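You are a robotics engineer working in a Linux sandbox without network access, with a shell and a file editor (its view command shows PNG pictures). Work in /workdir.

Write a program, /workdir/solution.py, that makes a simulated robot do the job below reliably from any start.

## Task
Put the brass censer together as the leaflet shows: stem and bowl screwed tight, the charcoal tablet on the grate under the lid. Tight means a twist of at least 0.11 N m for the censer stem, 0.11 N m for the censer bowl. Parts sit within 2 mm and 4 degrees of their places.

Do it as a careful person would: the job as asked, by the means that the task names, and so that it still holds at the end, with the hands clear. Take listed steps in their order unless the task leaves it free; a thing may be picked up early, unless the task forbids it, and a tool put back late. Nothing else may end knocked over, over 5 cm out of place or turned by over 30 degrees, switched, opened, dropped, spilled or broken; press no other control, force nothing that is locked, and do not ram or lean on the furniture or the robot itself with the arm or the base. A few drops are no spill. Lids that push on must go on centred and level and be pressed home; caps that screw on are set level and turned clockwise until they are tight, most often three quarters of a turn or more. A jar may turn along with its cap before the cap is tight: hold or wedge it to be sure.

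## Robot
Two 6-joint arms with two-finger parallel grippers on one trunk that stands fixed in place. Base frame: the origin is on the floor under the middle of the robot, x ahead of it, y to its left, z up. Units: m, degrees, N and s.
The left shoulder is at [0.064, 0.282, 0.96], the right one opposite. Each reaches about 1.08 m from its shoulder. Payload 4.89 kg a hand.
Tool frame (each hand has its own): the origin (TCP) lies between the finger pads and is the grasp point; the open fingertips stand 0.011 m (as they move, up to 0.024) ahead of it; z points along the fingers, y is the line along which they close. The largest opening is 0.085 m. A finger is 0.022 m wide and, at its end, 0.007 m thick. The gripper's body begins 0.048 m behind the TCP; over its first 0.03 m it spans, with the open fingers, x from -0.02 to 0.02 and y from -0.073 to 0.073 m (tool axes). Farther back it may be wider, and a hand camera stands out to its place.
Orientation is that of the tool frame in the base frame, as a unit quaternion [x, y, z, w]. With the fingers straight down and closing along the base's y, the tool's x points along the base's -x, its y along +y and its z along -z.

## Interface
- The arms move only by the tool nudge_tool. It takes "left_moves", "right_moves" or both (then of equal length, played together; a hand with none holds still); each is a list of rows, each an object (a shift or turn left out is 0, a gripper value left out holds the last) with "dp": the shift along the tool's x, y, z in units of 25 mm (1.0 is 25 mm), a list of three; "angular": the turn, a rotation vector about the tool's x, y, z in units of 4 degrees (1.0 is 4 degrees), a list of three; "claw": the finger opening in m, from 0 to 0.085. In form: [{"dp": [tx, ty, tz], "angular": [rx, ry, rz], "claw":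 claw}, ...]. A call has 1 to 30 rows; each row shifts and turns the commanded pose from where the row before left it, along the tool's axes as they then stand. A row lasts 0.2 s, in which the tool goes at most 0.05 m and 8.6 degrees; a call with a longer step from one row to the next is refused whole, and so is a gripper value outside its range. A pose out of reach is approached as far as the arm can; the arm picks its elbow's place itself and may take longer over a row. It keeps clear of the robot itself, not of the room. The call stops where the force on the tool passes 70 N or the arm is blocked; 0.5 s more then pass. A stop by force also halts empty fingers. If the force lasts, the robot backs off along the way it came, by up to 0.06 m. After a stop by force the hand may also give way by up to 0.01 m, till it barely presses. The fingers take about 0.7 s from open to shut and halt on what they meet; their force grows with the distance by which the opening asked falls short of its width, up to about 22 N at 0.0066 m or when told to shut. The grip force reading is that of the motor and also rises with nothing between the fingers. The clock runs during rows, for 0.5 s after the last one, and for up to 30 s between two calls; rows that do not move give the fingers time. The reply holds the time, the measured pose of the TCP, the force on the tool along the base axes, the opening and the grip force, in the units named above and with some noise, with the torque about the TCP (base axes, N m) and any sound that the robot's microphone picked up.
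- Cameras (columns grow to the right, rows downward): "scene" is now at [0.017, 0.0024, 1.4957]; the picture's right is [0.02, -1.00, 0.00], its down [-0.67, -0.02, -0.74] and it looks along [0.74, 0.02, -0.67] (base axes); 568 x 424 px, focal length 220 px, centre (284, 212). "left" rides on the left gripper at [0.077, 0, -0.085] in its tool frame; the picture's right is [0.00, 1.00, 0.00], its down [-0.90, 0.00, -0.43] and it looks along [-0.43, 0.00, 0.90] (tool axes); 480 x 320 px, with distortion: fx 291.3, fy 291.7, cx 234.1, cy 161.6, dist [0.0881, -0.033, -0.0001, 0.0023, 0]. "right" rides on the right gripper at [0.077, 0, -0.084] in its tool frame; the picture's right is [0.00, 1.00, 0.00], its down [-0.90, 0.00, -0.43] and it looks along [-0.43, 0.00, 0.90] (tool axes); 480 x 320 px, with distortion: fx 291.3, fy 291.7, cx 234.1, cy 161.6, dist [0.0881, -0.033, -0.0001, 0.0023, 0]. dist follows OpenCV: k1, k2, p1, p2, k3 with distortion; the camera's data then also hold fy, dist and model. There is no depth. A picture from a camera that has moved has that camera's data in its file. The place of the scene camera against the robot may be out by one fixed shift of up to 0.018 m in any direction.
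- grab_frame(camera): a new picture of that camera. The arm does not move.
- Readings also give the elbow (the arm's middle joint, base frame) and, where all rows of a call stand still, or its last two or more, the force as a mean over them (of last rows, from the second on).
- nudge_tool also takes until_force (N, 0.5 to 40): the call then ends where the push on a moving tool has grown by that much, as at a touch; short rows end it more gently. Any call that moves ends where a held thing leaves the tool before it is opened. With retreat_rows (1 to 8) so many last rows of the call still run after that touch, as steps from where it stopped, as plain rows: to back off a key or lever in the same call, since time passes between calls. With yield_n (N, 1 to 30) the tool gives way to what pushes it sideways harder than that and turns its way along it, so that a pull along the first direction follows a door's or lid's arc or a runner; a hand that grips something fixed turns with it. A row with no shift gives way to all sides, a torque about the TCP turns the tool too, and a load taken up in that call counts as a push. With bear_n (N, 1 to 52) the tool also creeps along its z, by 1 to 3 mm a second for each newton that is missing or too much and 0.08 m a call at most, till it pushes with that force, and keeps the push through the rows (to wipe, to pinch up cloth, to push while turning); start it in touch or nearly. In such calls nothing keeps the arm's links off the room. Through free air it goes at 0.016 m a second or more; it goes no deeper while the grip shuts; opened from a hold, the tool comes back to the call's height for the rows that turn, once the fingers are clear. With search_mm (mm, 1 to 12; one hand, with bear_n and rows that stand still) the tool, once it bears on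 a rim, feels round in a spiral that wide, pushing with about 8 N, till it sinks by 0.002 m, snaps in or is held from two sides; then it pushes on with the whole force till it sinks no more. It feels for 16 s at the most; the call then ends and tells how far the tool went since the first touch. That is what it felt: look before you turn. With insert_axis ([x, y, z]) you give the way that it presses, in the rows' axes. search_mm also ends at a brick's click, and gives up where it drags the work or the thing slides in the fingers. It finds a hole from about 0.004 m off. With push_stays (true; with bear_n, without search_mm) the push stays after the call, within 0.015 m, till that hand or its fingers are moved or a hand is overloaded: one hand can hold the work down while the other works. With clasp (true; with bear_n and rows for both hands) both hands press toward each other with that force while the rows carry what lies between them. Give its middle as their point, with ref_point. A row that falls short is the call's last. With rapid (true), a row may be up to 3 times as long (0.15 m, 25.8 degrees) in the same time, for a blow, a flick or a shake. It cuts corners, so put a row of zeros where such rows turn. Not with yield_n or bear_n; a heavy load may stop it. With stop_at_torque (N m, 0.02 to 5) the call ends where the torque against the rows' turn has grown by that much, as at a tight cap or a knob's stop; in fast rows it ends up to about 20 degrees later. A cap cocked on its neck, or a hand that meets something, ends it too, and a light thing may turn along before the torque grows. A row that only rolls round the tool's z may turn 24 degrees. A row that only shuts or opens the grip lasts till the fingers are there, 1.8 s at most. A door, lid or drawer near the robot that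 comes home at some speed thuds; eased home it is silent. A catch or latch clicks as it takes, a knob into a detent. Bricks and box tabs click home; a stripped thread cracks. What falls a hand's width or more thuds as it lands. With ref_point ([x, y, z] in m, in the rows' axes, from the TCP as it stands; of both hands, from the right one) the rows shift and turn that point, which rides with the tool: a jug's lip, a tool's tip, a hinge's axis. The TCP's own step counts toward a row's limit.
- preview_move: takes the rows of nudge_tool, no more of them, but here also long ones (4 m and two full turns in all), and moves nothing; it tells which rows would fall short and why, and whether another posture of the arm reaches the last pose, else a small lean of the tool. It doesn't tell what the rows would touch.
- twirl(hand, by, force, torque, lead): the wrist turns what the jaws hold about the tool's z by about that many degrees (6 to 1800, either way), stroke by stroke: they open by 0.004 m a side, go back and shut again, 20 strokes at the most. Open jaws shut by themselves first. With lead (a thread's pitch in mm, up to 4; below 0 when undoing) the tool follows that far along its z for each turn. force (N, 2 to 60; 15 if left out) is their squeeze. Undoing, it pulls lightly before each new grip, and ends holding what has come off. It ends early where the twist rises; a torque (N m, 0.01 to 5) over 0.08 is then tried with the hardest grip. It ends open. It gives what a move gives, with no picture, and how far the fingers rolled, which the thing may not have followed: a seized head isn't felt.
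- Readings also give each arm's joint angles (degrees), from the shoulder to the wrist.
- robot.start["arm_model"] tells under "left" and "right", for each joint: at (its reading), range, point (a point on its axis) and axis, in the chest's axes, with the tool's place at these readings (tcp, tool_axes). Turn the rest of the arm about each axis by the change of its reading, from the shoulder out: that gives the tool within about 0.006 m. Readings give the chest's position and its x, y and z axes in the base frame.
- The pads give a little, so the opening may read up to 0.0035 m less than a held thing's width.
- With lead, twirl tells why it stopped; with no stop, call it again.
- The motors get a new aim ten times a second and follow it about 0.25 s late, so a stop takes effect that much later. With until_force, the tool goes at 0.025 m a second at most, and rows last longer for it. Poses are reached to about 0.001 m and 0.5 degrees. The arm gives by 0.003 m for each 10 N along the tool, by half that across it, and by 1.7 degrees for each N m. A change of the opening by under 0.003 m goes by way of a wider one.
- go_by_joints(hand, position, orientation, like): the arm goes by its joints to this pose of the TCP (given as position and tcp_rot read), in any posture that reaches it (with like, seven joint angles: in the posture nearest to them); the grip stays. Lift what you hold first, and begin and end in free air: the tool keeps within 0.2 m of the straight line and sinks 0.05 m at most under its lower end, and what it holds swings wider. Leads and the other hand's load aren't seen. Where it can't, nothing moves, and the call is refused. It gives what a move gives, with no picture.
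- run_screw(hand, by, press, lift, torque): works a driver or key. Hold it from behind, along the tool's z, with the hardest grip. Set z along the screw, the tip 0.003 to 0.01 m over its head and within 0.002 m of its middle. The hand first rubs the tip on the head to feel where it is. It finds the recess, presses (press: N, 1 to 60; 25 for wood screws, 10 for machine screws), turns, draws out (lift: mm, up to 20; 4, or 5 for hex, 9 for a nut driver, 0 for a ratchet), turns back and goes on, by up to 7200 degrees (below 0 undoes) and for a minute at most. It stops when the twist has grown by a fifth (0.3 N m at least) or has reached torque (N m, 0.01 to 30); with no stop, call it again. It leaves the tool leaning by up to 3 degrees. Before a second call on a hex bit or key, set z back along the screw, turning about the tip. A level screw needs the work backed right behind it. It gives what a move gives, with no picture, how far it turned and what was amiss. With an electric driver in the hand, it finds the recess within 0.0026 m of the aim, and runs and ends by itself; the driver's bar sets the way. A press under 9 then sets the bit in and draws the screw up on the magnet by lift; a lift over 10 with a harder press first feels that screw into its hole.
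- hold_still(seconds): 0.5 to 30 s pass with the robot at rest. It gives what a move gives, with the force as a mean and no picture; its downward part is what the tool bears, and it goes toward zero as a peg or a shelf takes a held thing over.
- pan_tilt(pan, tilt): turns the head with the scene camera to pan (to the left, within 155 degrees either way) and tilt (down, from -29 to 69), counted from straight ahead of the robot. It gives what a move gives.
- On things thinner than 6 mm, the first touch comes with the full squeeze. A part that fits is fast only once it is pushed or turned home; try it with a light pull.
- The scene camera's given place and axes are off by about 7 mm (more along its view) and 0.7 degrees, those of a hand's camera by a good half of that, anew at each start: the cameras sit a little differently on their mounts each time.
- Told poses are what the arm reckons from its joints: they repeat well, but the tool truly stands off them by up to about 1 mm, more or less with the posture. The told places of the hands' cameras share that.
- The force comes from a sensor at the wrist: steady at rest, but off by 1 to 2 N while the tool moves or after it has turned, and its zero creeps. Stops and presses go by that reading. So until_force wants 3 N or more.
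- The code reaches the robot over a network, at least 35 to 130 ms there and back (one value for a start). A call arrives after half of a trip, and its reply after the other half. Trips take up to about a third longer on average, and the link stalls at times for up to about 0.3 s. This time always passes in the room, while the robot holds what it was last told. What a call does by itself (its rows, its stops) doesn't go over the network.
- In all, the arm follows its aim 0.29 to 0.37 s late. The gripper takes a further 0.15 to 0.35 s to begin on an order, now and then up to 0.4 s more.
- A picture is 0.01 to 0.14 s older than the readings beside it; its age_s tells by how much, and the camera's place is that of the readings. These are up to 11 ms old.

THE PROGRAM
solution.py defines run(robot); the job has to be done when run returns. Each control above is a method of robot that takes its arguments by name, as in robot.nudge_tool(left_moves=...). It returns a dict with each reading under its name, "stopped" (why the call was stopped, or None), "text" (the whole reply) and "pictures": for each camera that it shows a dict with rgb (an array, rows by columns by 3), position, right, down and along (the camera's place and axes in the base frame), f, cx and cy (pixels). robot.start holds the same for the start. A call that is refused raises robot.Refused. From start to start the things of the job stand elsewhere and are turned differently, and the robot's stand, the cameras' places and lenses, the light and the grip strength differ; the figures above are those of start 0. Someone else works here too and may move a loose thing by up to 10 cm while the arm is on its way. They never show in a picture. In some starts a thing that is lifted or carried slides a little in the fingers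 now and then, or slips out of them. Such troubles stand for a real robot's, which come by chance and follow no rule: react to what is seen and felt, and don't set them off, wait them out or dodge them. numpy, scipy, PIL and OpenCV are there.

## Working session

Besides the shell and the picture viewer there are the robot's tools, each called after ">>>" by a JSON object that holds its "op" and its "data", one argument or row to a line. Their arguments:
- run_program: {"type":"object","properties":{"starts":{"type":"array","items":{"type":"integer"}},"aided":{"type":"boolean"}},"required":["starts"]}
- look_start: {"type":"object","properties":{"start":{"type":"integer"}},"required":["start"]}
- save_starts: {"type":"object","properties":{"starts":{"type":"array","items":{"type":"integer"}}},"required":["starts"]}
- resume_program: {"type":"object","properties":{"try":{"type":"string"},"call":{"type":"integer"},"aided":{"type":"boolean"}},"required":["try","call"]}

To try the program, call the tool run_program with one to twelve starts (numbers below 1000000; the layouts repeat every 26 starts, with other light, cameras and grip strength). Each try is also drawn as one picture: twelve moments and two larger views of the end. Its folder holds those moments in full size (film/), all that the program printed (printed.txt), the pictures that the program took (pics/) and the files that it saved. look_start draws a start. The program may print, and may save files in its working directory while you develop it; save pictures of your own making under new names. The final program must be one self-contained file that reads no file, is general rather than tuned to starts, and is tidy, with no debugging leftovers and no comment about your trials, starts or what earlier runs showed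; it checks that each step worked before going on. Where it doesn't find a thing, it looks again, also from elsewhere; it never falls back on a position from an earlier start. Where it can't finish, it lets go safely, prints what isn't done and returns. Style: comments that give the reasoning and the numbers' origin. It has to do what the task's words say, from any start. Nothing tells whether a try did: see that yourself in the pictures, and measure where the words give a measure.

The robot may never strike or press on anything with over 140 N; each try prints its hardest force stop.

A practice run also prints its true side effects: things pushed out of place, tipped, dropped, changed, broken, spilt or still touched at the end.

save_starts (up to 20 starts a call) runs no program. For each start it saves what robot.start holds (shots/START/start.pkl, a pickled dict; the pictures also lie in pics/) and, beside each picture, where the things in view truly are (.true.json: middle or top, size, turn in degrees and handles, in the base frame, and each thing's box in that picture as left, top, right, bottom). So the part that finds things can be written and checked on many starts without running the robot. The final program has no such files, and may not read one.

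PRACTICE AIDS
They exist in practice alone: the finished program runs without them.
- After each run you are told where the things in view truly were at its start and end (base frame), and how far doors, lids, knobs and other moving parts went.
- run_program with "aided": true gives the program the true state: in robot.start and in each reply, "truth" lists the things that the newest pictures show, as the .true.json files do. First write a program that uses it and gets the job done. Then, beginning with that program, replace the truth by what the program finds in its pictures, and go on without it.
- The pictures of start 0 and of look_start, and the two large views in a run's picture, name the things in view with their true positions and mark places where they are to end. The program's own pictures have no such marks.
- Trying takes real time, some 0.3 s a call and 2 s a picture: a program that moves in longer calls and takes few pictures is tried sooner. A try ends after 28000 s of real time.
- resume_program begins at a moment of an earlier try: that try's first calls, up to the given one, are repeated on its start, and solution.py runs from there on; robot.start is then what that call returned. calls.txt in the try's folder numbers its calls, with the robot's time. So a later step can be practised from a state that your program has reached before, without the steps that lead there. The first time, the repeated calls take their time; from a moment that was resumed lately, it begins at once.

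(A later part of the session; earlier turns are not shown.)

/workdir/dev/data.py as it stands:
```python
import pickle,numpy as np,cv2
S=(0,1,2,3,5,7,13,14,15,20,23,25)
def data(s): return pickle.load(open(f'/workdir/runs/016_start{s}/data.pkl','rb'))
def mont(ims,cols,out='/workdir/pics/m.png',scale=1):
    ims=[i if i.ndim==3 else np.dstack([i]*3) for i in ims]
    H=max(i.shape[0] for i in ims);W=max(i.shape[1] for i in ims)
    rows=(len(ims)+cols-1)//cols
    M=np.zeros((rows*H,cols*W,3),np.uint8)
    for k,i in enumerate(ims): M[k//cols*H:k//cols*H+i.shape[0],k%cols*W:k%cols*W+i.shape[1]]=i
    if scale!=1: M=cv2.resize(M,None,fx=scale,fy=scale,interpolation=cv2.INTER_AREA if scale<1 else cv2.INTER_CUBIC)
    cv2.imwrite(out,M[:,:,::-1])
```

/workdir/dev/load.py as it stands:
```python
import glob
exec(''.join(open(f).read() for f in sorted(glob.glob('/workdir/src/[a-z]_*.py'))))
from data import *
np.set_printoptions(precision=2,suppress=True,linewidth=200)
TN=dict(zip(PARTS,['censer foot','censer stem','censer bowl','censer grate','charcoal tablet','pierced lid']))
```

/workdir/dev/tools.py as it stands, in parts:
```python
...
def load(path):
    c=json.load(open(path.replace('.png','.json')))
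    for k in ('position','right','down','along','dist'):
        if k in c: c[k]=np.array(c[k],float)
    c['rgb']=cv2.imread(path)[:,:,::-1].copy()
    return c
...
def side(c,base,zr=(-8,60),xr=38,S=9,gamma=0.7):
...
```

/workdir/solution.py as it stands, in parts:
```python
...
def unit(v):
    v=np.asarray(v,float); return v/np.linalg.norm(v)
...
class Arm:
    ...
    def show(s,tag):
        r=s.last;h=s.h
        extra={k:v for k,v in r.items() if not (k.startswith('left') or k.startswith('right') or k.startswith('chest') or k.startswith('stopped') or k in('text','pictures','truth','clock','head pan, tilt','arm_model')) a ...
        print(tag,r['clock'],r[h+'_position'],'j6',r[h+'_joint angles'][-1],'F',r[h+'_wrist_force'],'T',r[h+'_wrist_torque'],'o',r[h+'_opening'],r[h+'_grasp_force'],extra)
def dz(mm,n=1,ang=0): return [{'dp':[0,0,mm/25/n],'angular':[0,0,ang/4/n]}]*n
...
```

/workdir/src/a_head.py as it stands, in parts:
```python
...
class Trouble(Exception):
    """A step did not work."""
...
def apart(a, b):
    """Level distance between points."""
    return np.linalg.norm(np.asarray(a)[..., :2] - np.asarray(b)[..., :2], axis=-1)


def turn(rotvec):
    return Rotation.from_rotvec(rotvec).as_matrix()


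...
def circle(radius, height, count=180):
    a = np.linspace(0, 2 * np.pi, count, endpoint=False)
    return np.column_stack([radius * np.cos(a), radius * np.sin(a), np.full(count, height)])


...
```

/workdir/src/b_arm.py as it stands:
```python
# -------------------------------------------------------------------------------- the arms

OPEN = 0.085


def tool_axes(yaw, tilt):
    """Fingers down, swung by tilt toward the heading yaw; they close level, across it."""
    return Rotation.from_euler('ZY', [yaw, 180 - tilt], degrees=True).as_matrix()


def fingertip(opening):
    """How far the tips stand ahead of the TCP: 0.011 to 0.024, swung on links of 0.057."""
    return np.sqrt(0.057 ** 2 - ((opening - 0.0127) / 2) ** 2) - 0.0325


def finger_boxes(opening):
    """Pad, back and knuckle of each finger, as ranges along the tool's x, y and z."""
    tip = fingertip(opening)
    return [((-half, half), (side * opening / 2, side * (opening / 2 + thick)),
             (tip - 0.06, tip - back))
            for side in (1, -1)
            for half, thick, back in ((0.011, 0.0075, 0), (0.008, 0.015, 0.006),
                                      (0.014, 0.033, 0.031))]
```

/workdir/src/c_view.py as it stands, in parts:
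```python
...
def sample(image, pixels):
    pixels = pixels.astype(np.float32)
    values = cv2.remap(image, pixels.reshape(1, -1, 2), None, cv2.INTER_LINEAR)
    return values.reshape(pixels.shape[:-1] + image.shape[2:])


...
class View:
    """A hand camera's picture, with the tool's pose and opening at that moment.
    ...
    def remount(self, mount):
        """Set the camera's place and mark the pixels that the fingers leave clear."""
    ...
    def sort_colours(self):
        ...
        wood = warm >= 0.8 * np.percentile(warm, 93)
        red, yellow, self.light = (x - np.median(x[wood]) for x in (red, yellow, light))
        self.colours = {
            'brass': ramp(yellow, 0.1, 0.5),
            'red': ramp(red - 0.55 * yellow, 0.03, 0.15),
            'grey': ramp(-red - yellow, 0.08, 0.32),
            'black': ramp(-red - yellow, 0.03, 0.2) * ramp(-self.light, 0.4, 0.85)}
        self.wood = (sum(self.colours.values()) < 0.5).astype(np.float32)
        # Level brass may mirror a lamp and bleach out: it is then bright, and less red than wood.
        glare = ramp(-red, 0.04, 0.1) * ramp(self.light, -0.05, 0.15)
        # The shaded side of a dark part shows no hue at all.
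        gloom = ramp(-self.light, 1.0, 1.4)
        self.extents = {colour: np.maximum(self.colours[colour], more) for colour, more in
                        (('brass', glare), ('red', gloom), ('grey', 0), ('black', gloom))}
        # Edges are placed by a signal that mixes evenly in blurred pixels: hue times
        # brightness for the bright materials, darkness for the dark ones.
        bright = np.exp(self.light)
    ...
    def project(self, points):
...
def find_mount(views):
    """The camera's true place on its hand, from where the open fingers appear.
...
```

View /workdir/pics/m.png

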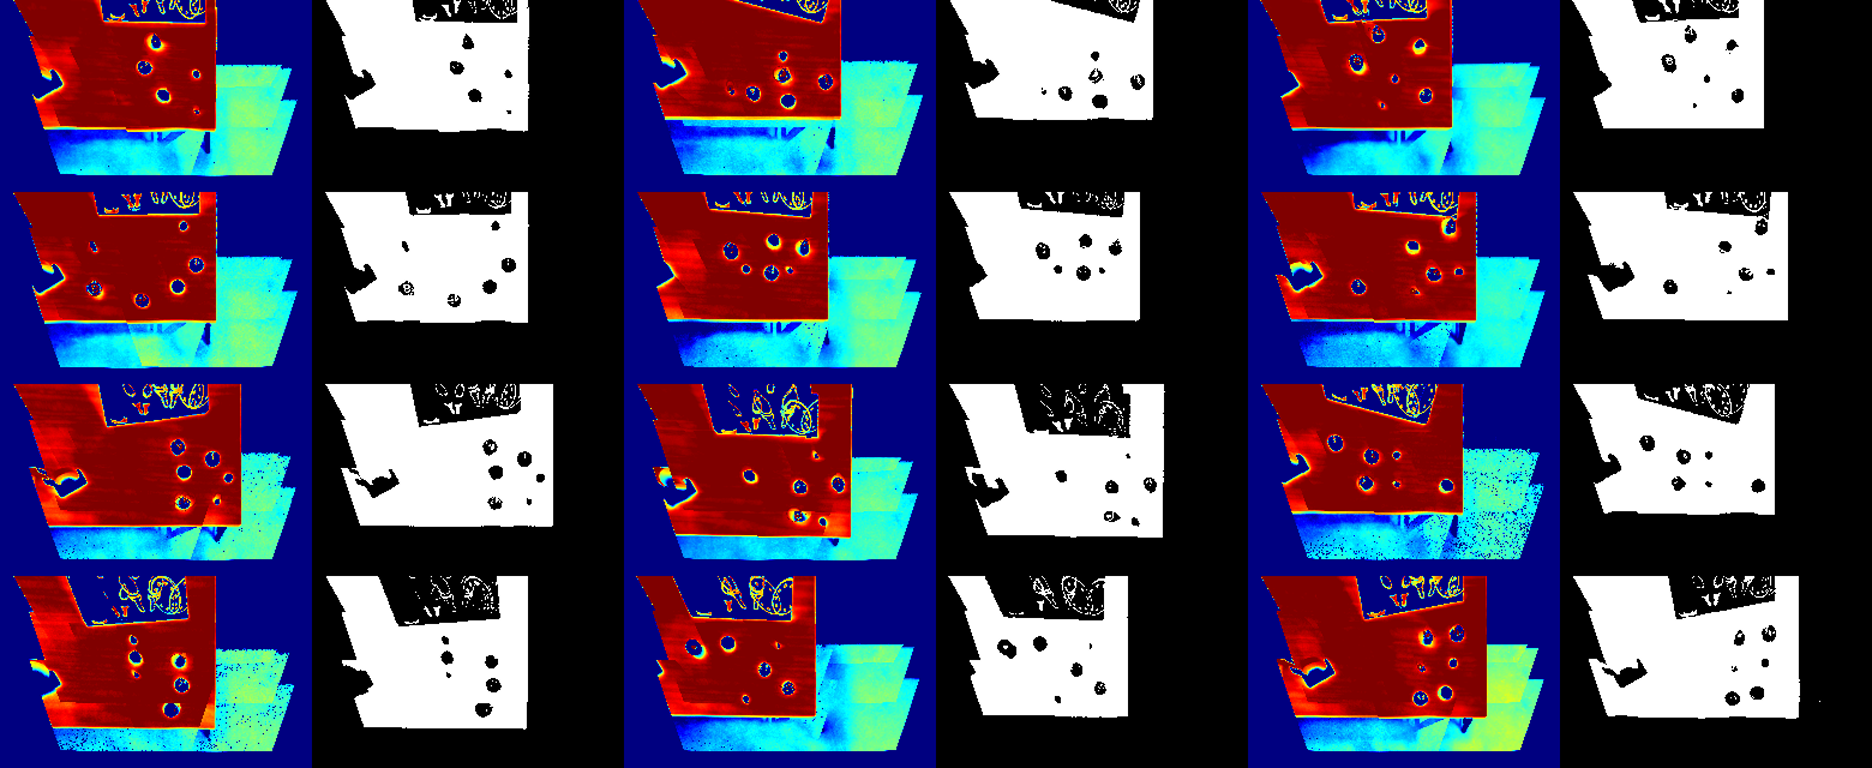

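```bash
cd /workdir/src; python - <<'E'
s=open('c_view.py').read()
s=s.replace('''        # Level brass may mirror''','''        # The floor has nearly the wood's hue. By this sum it reads -0.6 at most.
        self.bare = self.wood * (self.light + 3 * np.minimum(yellow, 0) > -0.5)
        # Level brass may mirror''')
open('c_view.py','w').write(s)
E
cat >> b_arm.py <<'E'
def hand_points(opening):
    """Points about 12 mm apart that fill fingers, linkage, body and camera (tool frame)."""
    wide = max(opening / 2 + 0.033, 0.064)
    boxes = finger_boxes(opening) + [
        ((-0.02, 0.02), (-wide, wide), (-0.085, -0.04)),
        ((-0.056, 0.038), (-0.038, 0.038), (-0.12, -0.085)),
        ((0.038, 0.099), (-0.045, 0.045), (-0.117, -0.085))]
    return np.array([point for box in boxes for point in itertools.product(
        *(np.linspace(a, b, 2 + int(abs(b - a) / 0.012)) for a, b in box))])


class Arm:
    """One arm. Rows shift the commanded pose, so that is kept here as tcp and tool.

    A pose is a tuple (place of the TCP, yaw, tilt).
    """

    def __init__(self, robot, name):
        self.robot, self.name, self.reply = robot, name, robot.start
        self.side = 1 if name == 'left' else -1
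        self.root = np.array([0.06, 0.42 * self.side, 0.96])    # on its first, upright axis
        self.tcp, self.tool = self.measured()
        self.mount = np.zeros(6)
        self.load = None        # the part in the fingers
        self.grasp = None       # the middle of that part's underside, in the tool frame

    def read(self, what):
        return np.array(self.reply[f'{self.name}_{what}'], float)

    def measured(self):
        return self.read('position'), Rotation.from_quat(self.read('tcp_rot')).as_matrix()

    def pose(self):
        """The commanded pose, with the yaw wound as far as the wrist really is."""
        joints = self.read('joint angles')
        yaw = np.degrees(np.arctan2(-self.tool[0, 1], self.tool[1, 1]))
        yaw += 360 * round((self.side * (joints[6] - joints[0]) - yaw) / 360)
        return self.tcp, yaw, np.degrees(np.arctan2(-self.tool[2, 0], -self.tool[2, 2]))

    def heading(self, wrist):
        """Direction of the plane of the arm, from which the wrist stands 0.134 inward."""
        x, y, _ = wrist - self.root
        inward = np.arcsin(0.134 / max(np.hypot(x, y), 0.134))
        return np.degrees(np.arctan2(y, x) + self.side * inward)

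    def reaches(self, tcp, yaw, tilt):
        """Whether the pose can be had elbow up, with some bend left and the wrist off its stops.

        The lengths are those of robot.start['arm_model'].
        """
        tool = tool_axes(yaw, tilt)
        wrist = tcp - 0.2418 * tool[:, 2]
        heading = self.heading(wrist)
        link = np.cross(tool[:, 2], tool_axes(heading, 0)[:, 1])
        roll = np.degrees(np.arccos(np.clip(-unit(link) @ tool[:, 0], -1, 1)))
        span = np.sum((wrist - 0.1 * unit(link) - self.root) ** 2) - 0.134 ** 2
        return (0.25 ** 2 < span < 0.811 ** 2 and np.linalg.norm(link) > 0.5
                and max(roll, abs(yaw - heading)) < 170)

    def pulled_in(self, tcp, yaw, tilt):
        """The pose, drawn toward the shoulder as far as it takes to reach it."""
        inward = unit((self.root - tcp) * [1, 1, 0])
        for way in np.arange(0, 0.35, 0.005):
            if self.reaches(tcp + way * inward, yaw, tilt):
                return tcp + way * inward, yaw, tilt
        return tcp, yaw, tilt

    def send(self, rows, **options):
        """Play rows; returns why they were cut short, or None."""
        for first in range(0, len(rows), 30):
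            batch = rows[first:first + 30]
            self.reply = self.robot.nudge_tool(**{self.name + '_moves': batch}, **options)
            if self.reply['stopped']:
                self.tcp, self.tool = self.measured()
                return self.reply['stopped']
            for row in batch:
                self.tcp = self.tcp + self.tool @ row.get('dp', np.zeros(3)) * 0.025
                self.tool = self.tool @ turn(np.radians(row.get('angular', np.zeros(3))) * 4)
        return None

    def rows(self, poses, step=0.04, swing=8):
        """Rows through the poses, none longer than step or turning by more than swing."""
        rows, tcp, tool = [], self.tcp, self.tool
        corners = [np.hstack(pose) for pose in [self.pose(), *poses]]
        for a, b in zip(corners, corners[1:]):
            count = max(np.linalg.norm((b - a)[:3]) / step, np.linalg.norm((b - a)[3:]) / swing)
            for stage in np.linspace(a, b, int(count - 1e-6) + 2)[1:]:
                # The arm ignores shifts under 0.1 mm, so those are saved up.
                shift = (stage[:3] - tcp) * (np.linalg.norm(stage[:3] - tcp) > 0.00015)
                after = tool_axes(*stage[3:])
                spin = Rotation.from_matrix(tool.T @ after).as_rotvec(degrees=True)
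                rows.append({'dp': (shift @ tool / 0.025).tolist(), 'angular': (spin / 4).tolist()})
                tcp, tool = tcp + shift, after
        return rows

    def move(self, *poses, step=0.04, opening=None):
        """Go through free air and come to rest."""
        rows = self.rows(poses, step) + [{}]
        if opening is not None:
            rows[0]['claw'] = opening
        stopped = self.send(rows)
        tcp, tool = self.measured()
        short = np.linalg.norm(tcp - self.tcp)
        if short > 0.002:
            self.tcp, self.tool = tcp, tool
        if stopped or short > 0.01:
            raise Trouble(f'the {self.name} arm did not arrive: {stopped or "out of reach"}')

    def shifted(self, by):
        tcp, yaw, tilt = self.pose()
        return tcp + by, yaw, tilt

    def feel(self, pose, force, step):
        """Go toward the pose until a touch of that force; returns whether there was one."""
        return bool(self.send(self.rows([pose], step) + [{}], until_force=force))

    def claw(self, opening):
        self.send([{'claw': opening}])

    def grips(self, part):
        """Whether the opening is the part's width, give or take what the pads yield."""
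        return abs(self.read('opening') - 2 * part.radius) < 0.004

    def view(self):
        picture = self.robot.grab_frame(camera=self.name)['pictures'][self.name]
        return View(picture, *self.measured(), self.read('opening'), self.mount)


E
cat > d_job.py <<'E'
# ------------------------------------------------------------------------------- the table

class Table:
    """The table's height and a map of it, from views that have the parts sighted in them."""

    CELL = 0.005

    def __init__(self, height, views, sightings):
        self.height = height
        x, y = np.mgrid[0.4:1.2:self.CELL, -0.7:0.7:self.CELL]     # all within the arms' reach
        self.cells = np.dstack([x, y, np.full_like(x, height)])
        free = np.zeros(x.shape, bool)
        for view, seen in zip(views, sightings):
            free |= np.array([sample(view.bare * view.clear, row) > 0.5
                              for row in view.project(self.cells)])
            for part, at in seen.items():       # with its shadow, which leaves when it does
                free |= apart(self.cells, at) < part.radius + 0.025
        patches, _ = ndimage.label(ndimage.binary_opening(ndimage.median_filter(free, 5),
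                                                          np.ones((5, 5))))
        if not patches.any():
            raise Trouble('no table in sight')
        self.free = patches == np.bincount(patches[patches > 0]).argmax()
        self.room = ndimage.distance_transform_edt(self.free) * self.CELL
        # What has free table before it is clutter, such as the leaflet; the rest is off the edge.
        clutter = np.maximum.accumulate(self.free) & ~self.free
        clutter = ndimage.binary_opening(clutter, np.ones((3, 3)))
        self.from_clutter = ndimage.distance_transform_edt(~clutter) * self.CELL

    def at(self, grid, points):
        """The value of one of the maps under these points."""
        index = np.round((points - self.cells[0, 0])[..., :2] / self.CELL).astype(int)
        index = np.clip(index, 0, np.array(grid.shape) - 1)
        return grid[index[..., 0], index[..., 1]]

    def front(self, y):
        """The x of the front edge; the median over a stretch of it bridges shadows."""
        near = (abs(self.cells[0, :, 1] - y) < 0.15) & self.free.any(0)
        return np.median(self.cells[self.free.argmax(0)[near], 0, 0]) if near.any() else 0.0


# --------------------------------------------------------------------------------- the job

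HOVER = 0.065       # over the gripping height: the fingertips then clear the tallest part
HOLD_TILT = 70      # flat enough to leave the worker room, steep enough to clear the table
TWIST = 0.22        # N m: twice the 0.11 asked, to cover thread friction and sensor noise
TRIES = 5


class Job:
    def __init__(self, robot):
        self.arms = [Arm(robot, 'left'), Arm(robot, 'right')]
        self.worker, self.holder = self.arms
        self.table = None
        self.places = {}        # the loose parts: where each was last seen
        self.built = []         # the parts of the censer so far
        self.site = None        # the censer's axis, at table height
        self.holding = False    # whether the holder is down at the foot

    def assemble(self):
        self.survey()
        self.share_work()
        self.insist(FOOT, self.found_censer)
        for part in PARTS[1:]:
            self.insist(part, self.add, part)

    def insist(self, part, step, *arguments):
        """Do a step; if it fails, get the hands free, find the part afresh and try again."""
        for attempt in range(TRIES):
            try:
                if attempt:
                    self.free_hands()
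                return step(*arguments)
            except Trouble as trouble:
                print(f'{part.name}: {trouble}')
        raise Trouble(f'gave up on the {part.name}')

    # ---- looking

    def survey(self):
        """Photograph the table with both hands, set the cameras right and map it."""
        views = []
        self.park(self.holder)
        for arm in self.arms:
            own = []
            for x, y, tilt in ((0.56, 0.2, 0), (0.76, 0.2, 0), (0.82, 0.15, 20),
                               (0.76, 0.05, 0), (0.66, -0.05, 0)):
                arm.move((np.array([x, y * arm.side, 1.05]), 0, tilt), opening=OPEN)
                own.append(arm.view())
                mount = find_mount(own) if len(own) >= 3 else None
                if mount is not None:
                    break
            else:
                raise Trouble(f'the {arm.name} camera does not show the fingers clearly')
            arm.mount = mount
            for view in own:
                view.remount(mount)
            views += own
            self.park(arm)
        # A usual table's height is near enough to find the parts; their sizes then correct it.
        height = 0.75
        for _ in range(2):
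            sightings = [view.sightings(height) for view in views]
            levels = [view.fit(part, at, stiff=0.01)[0][2]
                      for view, seen in zip(views, sightings) for part, at in seen.items()]
            if not levels:
                raise Trouble('no part in sight')
            height = np.median(levels)
        self.table = Table(height, views, sightings)
        for part in PARTS:
            seen = [each[part] for each in sightings if part in each]
            if seen:        # the sighting that agrees best with the others
                self.places[part] = min(seen, key=lambda at: apart(seen, at).sum())

    def look(self, arm):
        """Take a picture and note the loose parts in it; returns it and them."""
        view = arm.view()
        seen = {part: at for part, at in view.sightings(self.table.height).items()
                if part not in self.built and not (self.built and apart(at, self.site) < 0.04)}
        self.places = {part: at for part, at in self.places.items()
                       if all(apart(at, new) > 0.02 for new in seen.values())} | seen
        return view, seen

    def find(self, part):
        """Where a loose part is. If that is not known, search the table from above."""
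        if part in self.places:
            return self.places[part]
        for arm in [self.worker] if self.holding else [self.worker, self.holder]:
            poses = [arm.pulled_in(np.array([x, y, self.table.height + 0.25]), 0, tilt)
                     for x, tilt in ((0.6, 0), (0.72, 0), (0.82, 15))
                     for y in (-0.2, -0.04, 0.12, 0.28)]
            while poses:
                poses.sort(key=lambda pose: -apart(pose[0], arm.tcp))
                self.travel(arm, poses.pop(), OPEN)
                self.look(arm)
                if part in self.places:
                    return self.places[part]
        raise Trouble('not found standing on the table')

    def measure(self, view, part, guess, stiff=1.0):
        base, share = view.fit(part, guess, stiff, reaches=(16, 8, 4, 2.5))
        if share < 0.55:
            raise Trouble(f'the {part.name} is not to be seen where it should be')
        return base

    # ---- keeping clear of things

    def obstacles(self, but=None):
        """Upright cylinders (x, y, radius, top) round the parts and the holder."""
        rows = [(*at[:2], part.radius, part.height)
                for part, at in self.places.items() if part is not but]
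        if self.built:
            rows.append((*self.site[:2], FOOT.radius, self.built[-1].seat + self.built[-1].height))
        if self.holding:        # fingers, linkage, body and wrist, by their distance from the TCP
            for back, radius, top in ((0.01, 0.05, 0.04), (0.06, 0.07, 0.07), (0.12, 0.05, 0.115),
                                      (0.18, 0.05, 0.13), (0.25, 0.07, 0.19)):
                rows.append((*(self.holder.tcp - back * self.holder.tool[:, 2])[:2], radius, top))
        return np.array(rows).reshape(-1, 4) + [0, 0, 0, self.table.height]

    def clearance(self, body, pose, obstacles):
        """Least distance from the obstacles of points that ride with the tool."""
        points = pose[0] + body @ tool_axes(*pose[1:]).T
        beside = apart(points[:, None], obstacles) - obstacles[:, 2]
        return np.maximum(beside, points[:, 2:] - obstacles[:, 3]).min(initial=1)

    def park(self, arm):
        pose = np.array([0.45, 0.45 * arm.side, 1.05]), 0, 0
        if np.linalg.norm(arm.tcp - pose[0]) > 0.01:
            arm.move(arm.pulled_in(*arm.shifted(UP * max(1.0 - arm.tcp[2], 0))), pose)

    def travel(self, arm, goal, opening=None):
        """Go up, across and down to the goal, high enough to pass 12 mm clear of everything."""
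        if not self.holding:        # nothing else keeps the two hands apart
            self.park(self.holder if arm is self.worker else self.worker)
        body, obstacles = hand_points(opening or arm.read('opening')), self.obstacles()
        if arm.load:
            body = np.vstack([body, arm.grasp + circle(arm.load.radius, 0, 16) @ arm.tool])
        a, b = np.hstack(arm.pose()), np.hstack(goal)
        count = int(max(apart(a, b) / 0.03, np.linalg.norm((b - a)[3:]) / 8)) + 2
        for level in max(a[2], b[2]) + np.arange(0, 0.2, 0.015):
            way = [arm.pulled_in(np.append(stage[:2], level), *stage[3:])
                   for stage in np.linspace(a, b, count)]
            if all(self.clearance(body, pose, obstacles) > 0.012 for pose in way):
                break
        # The corners are given twice, as the arm cuts them otherwise.
        arm.move(way[0], *way, way[-1], goal, step=0.03, opening=opening)

    # ---- gripping and setting down

    def grip_pose(self, part, at, yaw, tilt):
        """The pose that has the pads' lowest corner at part.low, on the part's diameter."""
        sin, cos = abs(np.sin(np.radians(tilt))), np.cos(np.radians(tilt))
        tip = fingertip(2 * part.radius)
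        back = max(tip * sin - 0.011 * cos, 0) * np.sign(tilt) * tool_axes(yaw, 0)[:, 0]
        return at + back + UP * (part.low + tip * cos + 0.011 * sin), yaw, tilt

    def hover_pose(self, pose, share=1.0):
        """Above the pose, and behind it if it is tilted, so that the part stays in sight."""
        along = tool_axes(*pose[1:])[:, 2]
        return pose[0] + share * HOVER * (UP - along * [1, 1, 0]), *pose[1:]

    def choose_grip(self, arm, part, at, tilts=(0, 10, 20, 30, 38, 45)):
        """The best way for this arm's fingers round the part at that place: (cost, yaw, tilt).

        Tilting gains reach. The cost counts degrees of tilt, 4 for each mm that the hand's
        clearance falls short of 15 mm, and a little for a wound wrist.
        """
        body, obstacles = hand_points(self.gape(part)), self.obstacles(but=part)
        obstacles = obstacles[apart(obstacles, at) > 0.005]
        best = np.inf, 0, 0
        for tilt, wound in itertools.product(tilts, sorted(range(-120, 121, 15), key=abs)):
            cost = abs(tilt) + abs(wound) / 20
            pose = self.grip_pose(part, at, arm.heading(at) + wound, tilt)
            if cost < best[0] and arm.reaches(*pose) and arm.reaches(*self.hover_pose(pose)):
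                points = pose[0] + body @ tool_axes(*pose[1:]).T
                room = min(self.table.at(self.table.from_clutter, points).min(),
                           *(self.clearance(body, self.hover_pose(pose, share), obstacles)
                             for share in (0, 0.5)))
                best = min(best, (cost + 4000 * max(0.015 - room, 0), *pose[1:]))
        return best

    def gape(self, part):
        """An opening with 8 mm to spare on each side, and no more, for the neighbours' sake."""
        return 2 * part.radius + 0.016

    def pick(self, arm, part):
        """Grip a loose part and lift it. Someone may move it meanwhile, so look at each stage."""
        for _ in range(TRIES):
            at = self.find(part)
            cost, yaw, tilt = self.choose_grip(arm, part, at)
            if cost == np.inf:
                raise Trouble(f'out of the {arm.name} arm\'s reach')
            self.travel(arm, self.hover_pose(self.grip_pose(part, at, yaw, tilt)), self.gape(part))
            del self.places[part]
            view, seen = self.look(arm)
            if part not in seen or apart(seen[part], at) > 0.012:
                continue
            if part in (FOOT, BOWL, LID):       # these give their distance to about 0.5 mm
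                self.table.height = self.measure(view, part, seen[part], stiff=0.05)[2]
            at = self.measure(view, part, np.append(seen[part][:2], self.table.height), stiff=5)
            if self.grip(arm, part, at):
                del self.places[part]
                arm.move(arm.pulled_in(*arm.shifted(UP * 0.02)), step=0.01)
                return
            arm.move(self.hover_pose(arm.pose()), step=0.02)
        raise Trouble('could not be gripped')

    def grip(self, arm, part, at):
        """From above the part: lower the open fingers round it, centre them and shut them."""
        _, yaw, tilt = arm.pose()
        if arm.feel(self.grip_pose(part, at, yaw, tilt), 6, 0.005):
            return False
        view = arm.view()
        base, share = view.fit(part, at, stiff=3)
        if share < 0.55 or apart(base, at) > 0.005:
            return False
        base[2] = at[2]
        arm.move(arm.shifted(self.grip_pose(part, base, yaw, tilt)[0] - view.tcp))
        arm.claw(0)
        if not arm.grips(part):
            arm.claw(self.gape(part))
            return False
        tcp, tool = arm.measured()
        arm.load, arm.grasp = part, (base - tcp) @ tool * [1, 0, 1]     # the fingers centre it
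        return True

    def held_at(self, arm):
        """Where the underside of the part in the fingers is, once it is seen not to have slid."""
        if not arm.grips(arm.load):
            raise Trouble('slipped out of the fingers')
        view = arm.view()
        expected = view.tcp + view.tool @ arm.grasp
        base = self.measure(view, arm.load, expected)
        if np.linalg.norm(base - expected) > 0.0015:
            raise Trouble('slid in the fingers')
        return expected

    def bring(self, arm, target, yaw, gap):
        """Carry the part until its underside hangs that gap straight over the target."""
        tilt = arm.pose()[2]
        self.travel(arm, (target + gap * UP - tool_axes(yaw, tilt) @ arm.grasp, yaw, tilt))
        arm.move(arm.shifted((target - self.held_at(arm)) * [1, 1, 0]))

    def lower(self, arm, height):
        """Lower the part until it bears; returns how far over that height its underside is.

        At 5 mm/s the arm's lag adds only 3 N to the 4 N of the touch.
        """
        def over():
            tcp, tool = arm.measured()
            return (tcp + tool @ arm.grasp)[2] - height

        arm.feel(arm.shifted(-UP * (over() + 0.005)), 4, 0.001)
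        return over()

    def let_go(self, arm, rise=HOVER):
        arm.claw(self.gape(arm.load))
        arm.load = None
        arm.move(arm.pulled_in(*self.hover_pose(arm.pose(), rise / HOVER)), step=0.015)

    def set_down(self, arm, target):
        """Stand the part in the fingers on the table and see that it stands there."""
        part = arm.load
        target = np.append(target[:2], self.table.height)
        self.bring(arm, target, self.choose_grip(arm, part, target, [arm.pose()[2]])[1], 0.006)
        if self.lower(arm, target[2]) > 0.003:
            raise Trouble('met something on the way down')
        self.let_go(arm)
        if part not in self.look(arm)[1]:
            raise Trouble('does not stand where it was set down')

    # ---- arranging the table

    def elbow_room(self, points, but):
        """Distance of these points from the nearest loose part."""
        return np.min([apart(points, at) for part, at in self.places.items() if part is not but]
                      + [np.ones(points.shape[:-1])], 0)

    def spare_place(self, arm, part, near):
        """A free place close by, where this arm can set the part and the worker take it upright."""
        cells = self.table.cells[::2, ::2].reshape(-1, 3)
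        # A hand round a part takes up 0.07 to each side, round the censer it needs more.
        room = np.min([self.table.at(self.table.room, cells) - 0.08, apart(cells, self.site) - 0.16,
                       self.elbow_room(cells, part) - 0.12, 0.86 - apart(cells, self.worker.root)], 0)
        order = np.argsort(apart(cells, near) - 20 * np.minimum(room, 0))
        for cell in cells[order][room[order] > -0.04]:
            if self.choose_grip(arm, part, cell, [arm.pose()[2]])[0] < abs(arm.pose()[2]) + 30:
                return cell
        raise Trouble('there is no free place for it')

    def handier(self, part):
        """The arm that gets at a part better; the worker unless it is 15 degrees worse off."""
        at = self.find(part)
        return min(self.arms, key=lambda arm: self.choose_grip(arm, part, at)[0]
                   + 15 * (arm is self.holder))

    def fetch(self, part):
        """Move a part to where the worker can take it upright, clear of the site."""
        arm = self.worker if self.holding else self.handier(part)
        self.pick(arm, part)
        self.set_down(arm, self.spare_place(arm, part, arm.tcp))

    def share_work(self):
        """Make the arm that reaches the parts best the worker, and bring it the others."""
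        for part in PARTS:
            self.insist(part, self.find, part)
        self.worker, self.holder = sorted(self.arms, key=lambda arm: sum(
            min(self.choose_grip(arm, part, self.find(part))[0], 60) for part in PARTS[1:]))
        self.site = self.choose_site()
        for part in PARTS[1:]:
            at = self.find(part)
            if apart(at, self.site) < 0.125 or self.handier(part) is self.holder \
                    and self.choose_grip(self.worker, part, at)[0] > 35:
                self.insist(part, self.fetch, part)

    def choose_site(self):
        """A place 0.07 behind the front edge: the holder's camera hangs 0.1 behind the foot."""
        sites = [np.array([self.table.front(y) + 0.07, y, self.table.height])
                 for y in np.arange(-0.25, 0.26, 0.01)]
        sites = [site for site in sites if apart(site, self.worker.root) < 0.87
                 and self.table.at(self.table.room, site + [0.04, 0, 0]) > 0.085
                 and self.table.at(self.table.from_clutter, site) > 0.12
                 and self.holder.reaches(*self.hold_pose(site))]
        if not sites:
            raise Trouble('no place to build that both hands reach')
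        return max(sites, key=lambda site: min(self.elbow_room(site, FOOT), 0.17)
                   - 0.05 * abs(site[1] - 0.05 * self.worker.side))

    # ---- holding the foot

    def hold_pose(self, site, back=0.0, up=0.0):
        """The holder's pose: pads 2.5 mm over the table, their tips just past the foot's middle."""
        yaw = -10 * self.holder.side
        return site + (0.008 + back) * tool_axes(yaw, 0)[:, 0] + (0.0195 + up) * UP, yaw, HOLD_TILT

    def found_censer(self):
        """Stand the foot on the site and have the holder grip it."""
        self.unhold()
        self.built = []
        if apart(self.find(FOOT), self.site) > 0.006:
            self.pick(self.handier(FOOT), FOOT)
            self.site = self.choose_site()
            self.set_down(next(arm for arm in self.arms if arm.load), self.site)
        self.site = np.append(self.places.pop(FOOT)[:2], self.table.height)
        self.built = [FOOT]
        self.hold()

    def hold(self):
        """The holder comes in from the front and shuts on the foot; the worker watches."""
        holder, top = self.holder, self.built[-1]
        self.travel(holder, self.hold_pose(self.site, 0.075, 0.13), OPEN)
        self.holding = True
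        if holder.feel(self.hold_pose(self.site, 0.06, 0.004), 8, 0.005):
            raise Trouble('the holder met something on its way')
        self.travel(self.worker, self.hover_pose(self.grip_pose(top, self.seat(top), 0, 0)), OPEN)
        self.sight_axis(top)
        if holder.feel(self.hold_pose(self.site), 8, 0.005):
            raise Trouble('the holder met something on its way')
        holder.claw(0)
        if not holder.grips(FOOT):
            raise Trouble('the holder missed it')
        self.sight_axis(top)

    def unhold(self):
        if self.holding:
            self.holder.claw(OPEN)
            back = self.hold_pose(self.site, 0.06, 0.004)
            self.holder.move(back, step=0.01)
            self.park(self.worker)
            self.holder.move(self.hold_pose(self.site, 0.09, 0.13), step=0.02)
            self.holding = False

    def seat(self, part):
        return np.append(self.site[:2], self.table.height + part.seat)

    def sight_axis(self, part):
        """Take the censer's axis from its top part, as the worker sees it."""
        base = self.measure(self.look(self.worker)[0], part, self.seat(part))
        self.site = np.append(base[:2], self.table.height)

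    # ---- building

    def add(self, part):
        """Take the next part to the censer and fit it."""
        worker = self.worker
        cost, _, tilt = self.choose_grip(worker, part, self.find(part))
        if cost == np.inf:
            self.unhold()
        if cost == np.inf or tilt and part in (STEM, BOWL):     # screwing needs an upright hand
            self.fetch(part)
        if not self.holding:
            self.hold()
        self.pick(worker, part)
        if part in (STEM, BOWL):
            self.screw_on(part)
        else:
            self.lay_on(part)
        self.built.append(part)

    def lay_on(self, part):
        worker, seat = self.worker, self.seat(part)
        self.bring(worker, seat, self.choose_grip(worker, part, seat, [worker.pose()[2]])[1], 0.022)
        # Caught on a rim, it would stand 3 mm (tablet) or 6 mm too high.
        if self.lower(worker, seat[2]) > 0.002:
            raise Trouble('does not go down to its seat')
        self.let_go(worker, 0.03)
        base = self.measure(worker.view(), part, seat)
        if part is GRATE:
            self.site = np.append(base[:2], self.table.height)

    def screw_on(self, part):
        """Set the part on its stud and turn it clockwise, stroke by stroke, until it is tight."""
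        worker, seat = self.worker, self.seat(part)
        # The fingers stay off the holder's side. 135 degrees are three of the stem's flutes.
        stroke = 135 if part is STEM else 120
        first = self.holder.pose()[1] + stroke / 2
        self.bring(worker, seat, first, 0.012)
        # The stud is 7.5 mm long, and the thread, of 1 mm pitch, begins 4 mm over the seat.
        if self.lower(worker, seat[2] + 0.004) > 0.002:
            raise Trouble('does not go onto its stud')
        start = worker.tcp
        turned = 0

        def regrip():
            """Ease off, go back open, and press again with about 5 N (2 N for each mm)."""
            eased = start - UP * 0.001 * min(turned / 360, 4)
            rows = worker.rows([(eased, worker.pose()[1], 0), (eased, first, 0),
                                (eased - 0.0022 * UP, first, 0)], swing=22)
            worker.send(rows[:1] + [{'claw': 2 * part.radius + 0.011}] + rows[1:-1]
                        + [{}, {'claw': 0}] + rows[-1:])
            if not worker.grips(part):
                raise Trouble('came off its stud')

        worker.send(worker.rows([(start - 0.0022 * UP, first, 0)]))
        seated = False
        while not seated:
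            if turned > 6 * 360:
                raise Trouble('its thread does not take')
            tcp, yaw, _ = worker.pose()
            left = stroke - (first - yaw)
            if left < 3:
                regrip()
                continue
            # The seat is hard and comes after four turns: the last 60 degrees go slowly.
            fast = 4 * 360 - 60 - turned
            by, swing = (min(left, fast), 10) if fast > 3 else (left, 1.5)
            seated = worker.send(worker.rows([(tcp, yaw - by, 0)], swing=swing) + [{}],
                                 stop_at_torque=0.12)
            turned += yaw - worker.pose()[1]
        for _ in range(3):
            regrip()
            if self.tighten(part) > 0.15:
                break
        else:
            raise Trouble('does not get tight')
        self.let_go(worker, 0.03)
        self.sight_axis(part)

    def tighten(self, part):
        """Turn on in small steps up to TWIST, then open; returns the twist that it bore.

        The sensor's zero drifts with the wrist's roll, so it is read before and after.
        """
        worker = self.worker
        worker.send([{}] * 2)
        readings = [worker.read('wrist_torque')[2]]
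        while readings[-1] - readings[0] < TWIST and len(readings) < 40:
            tcp, yaw, _ = worker.pose()
            worker.send(worker.rows([(tcp, yaw - 1.5, 0)]) + [{}])
            readings.append(worker.read('wrist_torque')[2])
        worker.claw(2 * part.radius + 0.011)
        return max(readings) - worker.read('wrist_torque')[2]

    # ---- after trouble, and at the end

    def free_hands(self):
        """Put down whatever a hand still carries."""
        for arm in self.arms:
            if arm.load:
                raise RuntimeError('recovery')

    def finish(self):
        self.unhold()
        for arm in self.arms:
            self.park(arm)


def run(robot):
    job = Job(robot)
    try:
        job.assemble()
        print('The censer is together.')
    except (Trouble, robot.Refused) as trouble:
        missing = ', '.join(part.name for part in PARTS if part not in job.built)
        print(f'Stopped: {trouble}. Not fitted: {missing}.')
    job.finish()
E
cat > ../dev/dbg.py <<'E'


# ---- development logging (not part of the final program)
import pickle, functools, traceback
_TN=dict(zip(PARTS,['censer foot','censer stem','censer bowl','censer grate','charcoal tablet','pierced lid']))
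_D=[]; _T={}; _S={'clock':0,'n':0}
def _f(x):
    if isinstance(x,Part) or isinstance(x,Arm): return x.name
    if isinstance(x,View): return 'v%d'%getattr(x,'idx',-1)
    if isinstance(x,np.ndarray): return str(np.round(x*1000,1).tolist())
    if isinstance(x,(float,np.floating)): return '%.4g'%x
    if isinstance(x,(tuple,list)): return '('+' '.join(map(_f,x))+')'
    if isinstance(x,dict): return '{'+' '.join(_f(k)+':'+_f(v) for k,v in x.items())+'}'
    return str(x)[:150]
def _log(*a): print('%6.1f #%d'%(_S['clock'],_S['n']),*map(_f,a),flush=True)
def _wrap(cls,name,pre=False):
    if not hasattr(cls,name): return
    f=getattr(cls,name)
    @functools.wraps(f)
    def g(self,*a,**k):
        if pre: _log('>>',name,*a)
        r=f(self,*a,**k)
        if not pre: _log(name,*a,'->',r)
        return r
    setattr(cls,name,g)
for _n in('pick','fetch','set_down','hold','unhold','add','free_hands','stand_up','centre'): _wrap(Job,_n,True)
for _n in('lower','tighten','choose_site','grip','inspect'): _wrap(Job,_n)
_fit=View.fit
def fit(self,part,base,*a,**k):
    r=_fit(self,part,base,*a,**k); who=traceback.extract_stack(limit=3)
    if who[-2].name not in('sightings','<listcomp>','survey','fallen'): _log('  fit',who[0].name,who[1].name,self,part,base,'d',r[0]-base,*r[1:])
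    return r
View.fit=fit
_view=Arm.view
def view(self):
    v=_view(self); v.idx=len(_D)
    _D.append(dict({k:x for k,x in v.picture.items() if k!='rgb'},call=_S['n'],hand=self.name,tcp=(v.tcp,v.tool),opening=float(v.opening),mount=self.mount,truth=dict(_T),load=self.load and self.load.name,grasp=self.grasp,who=[s.name for s in traceback.extract_stack(limit=5)]))
    return v
Arm.view=view
class _Robot:
    def __init__(s,r): s.r=r; s.start=r.start; s.Refused=r.Refused
    def __getattr__(s,n):
        def call(**k):
            r=getattr(s.r,n)(**k); _S['n']+=1; _S['clock']=r.get('clock',_S['clock'])
            ex={a:b for a,b in r.items() if not a.startswith(('left','right','chest','head')) and a not in('text','pictures','truth','clock','arm_model') and b}
            h='left' if 'left_moves' in k else 'right'
            if n=='nudge_tool': print('      .',_S['n'],h[0],len(k[h+'_moves']),r[h+'_position'],r[h+'_joint angles'][-1],r[h+'_wrist_force'],r[h+'_wrist_torque'][2],r[h+'_opening'],r[h+'_grasp_force'])
            if ex: _log('   !',ex)
            for t in r.get('truth') or []:
                o=_T.get(t['name'])
                if t['name'] in _TN.values() and n=='grab_frame' and (not o or o['centre']!=t['centre'] or o['tilt']!=t['tilt']): _log('   truth',t['name'],str(t['centre']),t['yaw'],t['tilt'])
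                _T[t['name']]=t
            return r
        return call
_run=run
def run(robot):
    try: _run(_Robot(robot))
    except Exception: print(traceback.format_exc()[-900:])
    finally:
        pickle.dump(_D,open('data.pkl','wb')); _log('END')
E
cat > ../dev/build.sh <<'E'
#!/bin/sh
cd /workdir; cat src/[a-z]_*.py > solution.py
[ "$1" = final ] || cat dev/dbg.py "$@" >> solution.py
python -m py_compile solution.py
E
chmod +x ../dev/build.sh; ../dev/build.sh; cd ../dev; cat > p1.py <<'E'
from load import *
import time
class R: pass
for s in S:
    r=R(); r.start=pickle.load(open(f'/workdir/shots/{s}/start.pkl','rb')); j=Job(r); t0=time.time()
    D=[d for d in data(s) if d['tag']=='survey']; it=iter(D)
    for a in j.arms:
        a.move=lambda *a,**k:None
        def vw(): d=next(it); return View(d,*d['tcp'],0.0852,np.zeros(6))
        a.view=vw
    j.survey(); F=[]
    j.fetch=lambda p:F.append(p.name)
    j.share_work()
    print(s,'%.4f'%j.table.height,j.worker.name,j.site.round(3),'%.3f'%j.elbow_room(j.site,FOOT),F,[tuple(int(min(x,999)) for x in j.choose_grip(j.worker,p,j.places[p])[::2]) for p in PARTS],'%.1f'%(time.time()-t0))
E
python p1.py
```

```text
0 0.7473 right [0.72 0.1  0.75] 0.106 ['grate', 'lid'] [(20, 20), (0, 0), (38, 38), (0, 0), (0, 0), (10, 10)] 3.5
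1 0.7398 left [0.78 0.13 0.74] 0.116 ['stem', 'grate'] [(1, 0), (2, 0), (0, 0), (0, 0), (20, 20), (20, 20)] 2.9
2 0.7406 left [ 0.73 -0.04  0.74] 0.175 [] [(0, 0), (0, 0), (0, 0), (38, 38), (0, 0), (30, 30)] 3.7
3 0.7452 left [0.73 0.21 0.74] 0.100 ['bowl', 'tablet', 'lid'] [(20, 20), (0, 0), (0, 0), (0, 0), (999, 0), (0, 0)] 3.3
5 0.7424 left [0.73 0.1  0.74] 0.160 [] [(0, 0), (1, 0), (30, 30), (20, 20), (0, 0), (0, 0)] 3.1
7 0.7432 right [ 0.73 -0.14  0.74] 0.127 [] [(20, 20), (0, 0), (30, 30), (20, 20), (2, 0), (0, 0)] 2.8
13 0.7445 right [0.68 0.11 0.74] 0.179 [] [(0, 0), (0, 0), (0, 0), (0, 0), (0, 0), (10, 10)] 3.2
14 0.7432 right [0.64 0.15 0.74] 0.168 [] [(0, 0), (0, 0), (0, 0), (10, 10), (0, 0), (0, 0)] 3.5
15 0.7444 left [ 0.73 -0.03  0.74] 0.107 ['stem', 'grate'] [(0, 0), (0, 0), (0, 0), (0, 0), (1, 0), (0, 0)] 3.5
20 0.7451 left [0.64 0.22 0.74] 0.172 [] [(0, 0), (0, 0), (0, 0), (0, 0), (0, 0), (0, 0)] 3.2
23 0.7400 left [0.69 0.09 0.74] 0.088 ['tablet', 'lid'] [(0, 0), (10, 10), (0, 0), (0, 0), (0, 0), (0, 0)] 3.7
25 0.7413 right [0.68 0.08 0.74] 0.170 [] [(0, 0), (0, 0), (10, 10), (0, 0), (0, 0), (10, 10)] 4.3
```

```bash
cd /workdir/src; python - <<'E'
s=open('d_job.py').read()
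s=s.replace('''            if part in (FOOT, BOWL, LID):       # these give their distance to about 0.5 mm
                self.table.height = self.measure(view, part, seen[part], stiff=0.05)[2]
            at = self.measure(view, part, np.append(seen[part][:2], self.table.height), stiff=5)
''','''            # From so near, a part's size gives the table's height to about 1 mm.
            at = self.measure(view, part, seen[part], stiff=0.5)
            self.table.height = at[2]
''')
open('d_job.py','w').write(s)
E
../dev/build.sh
```

```text
(no output)
```

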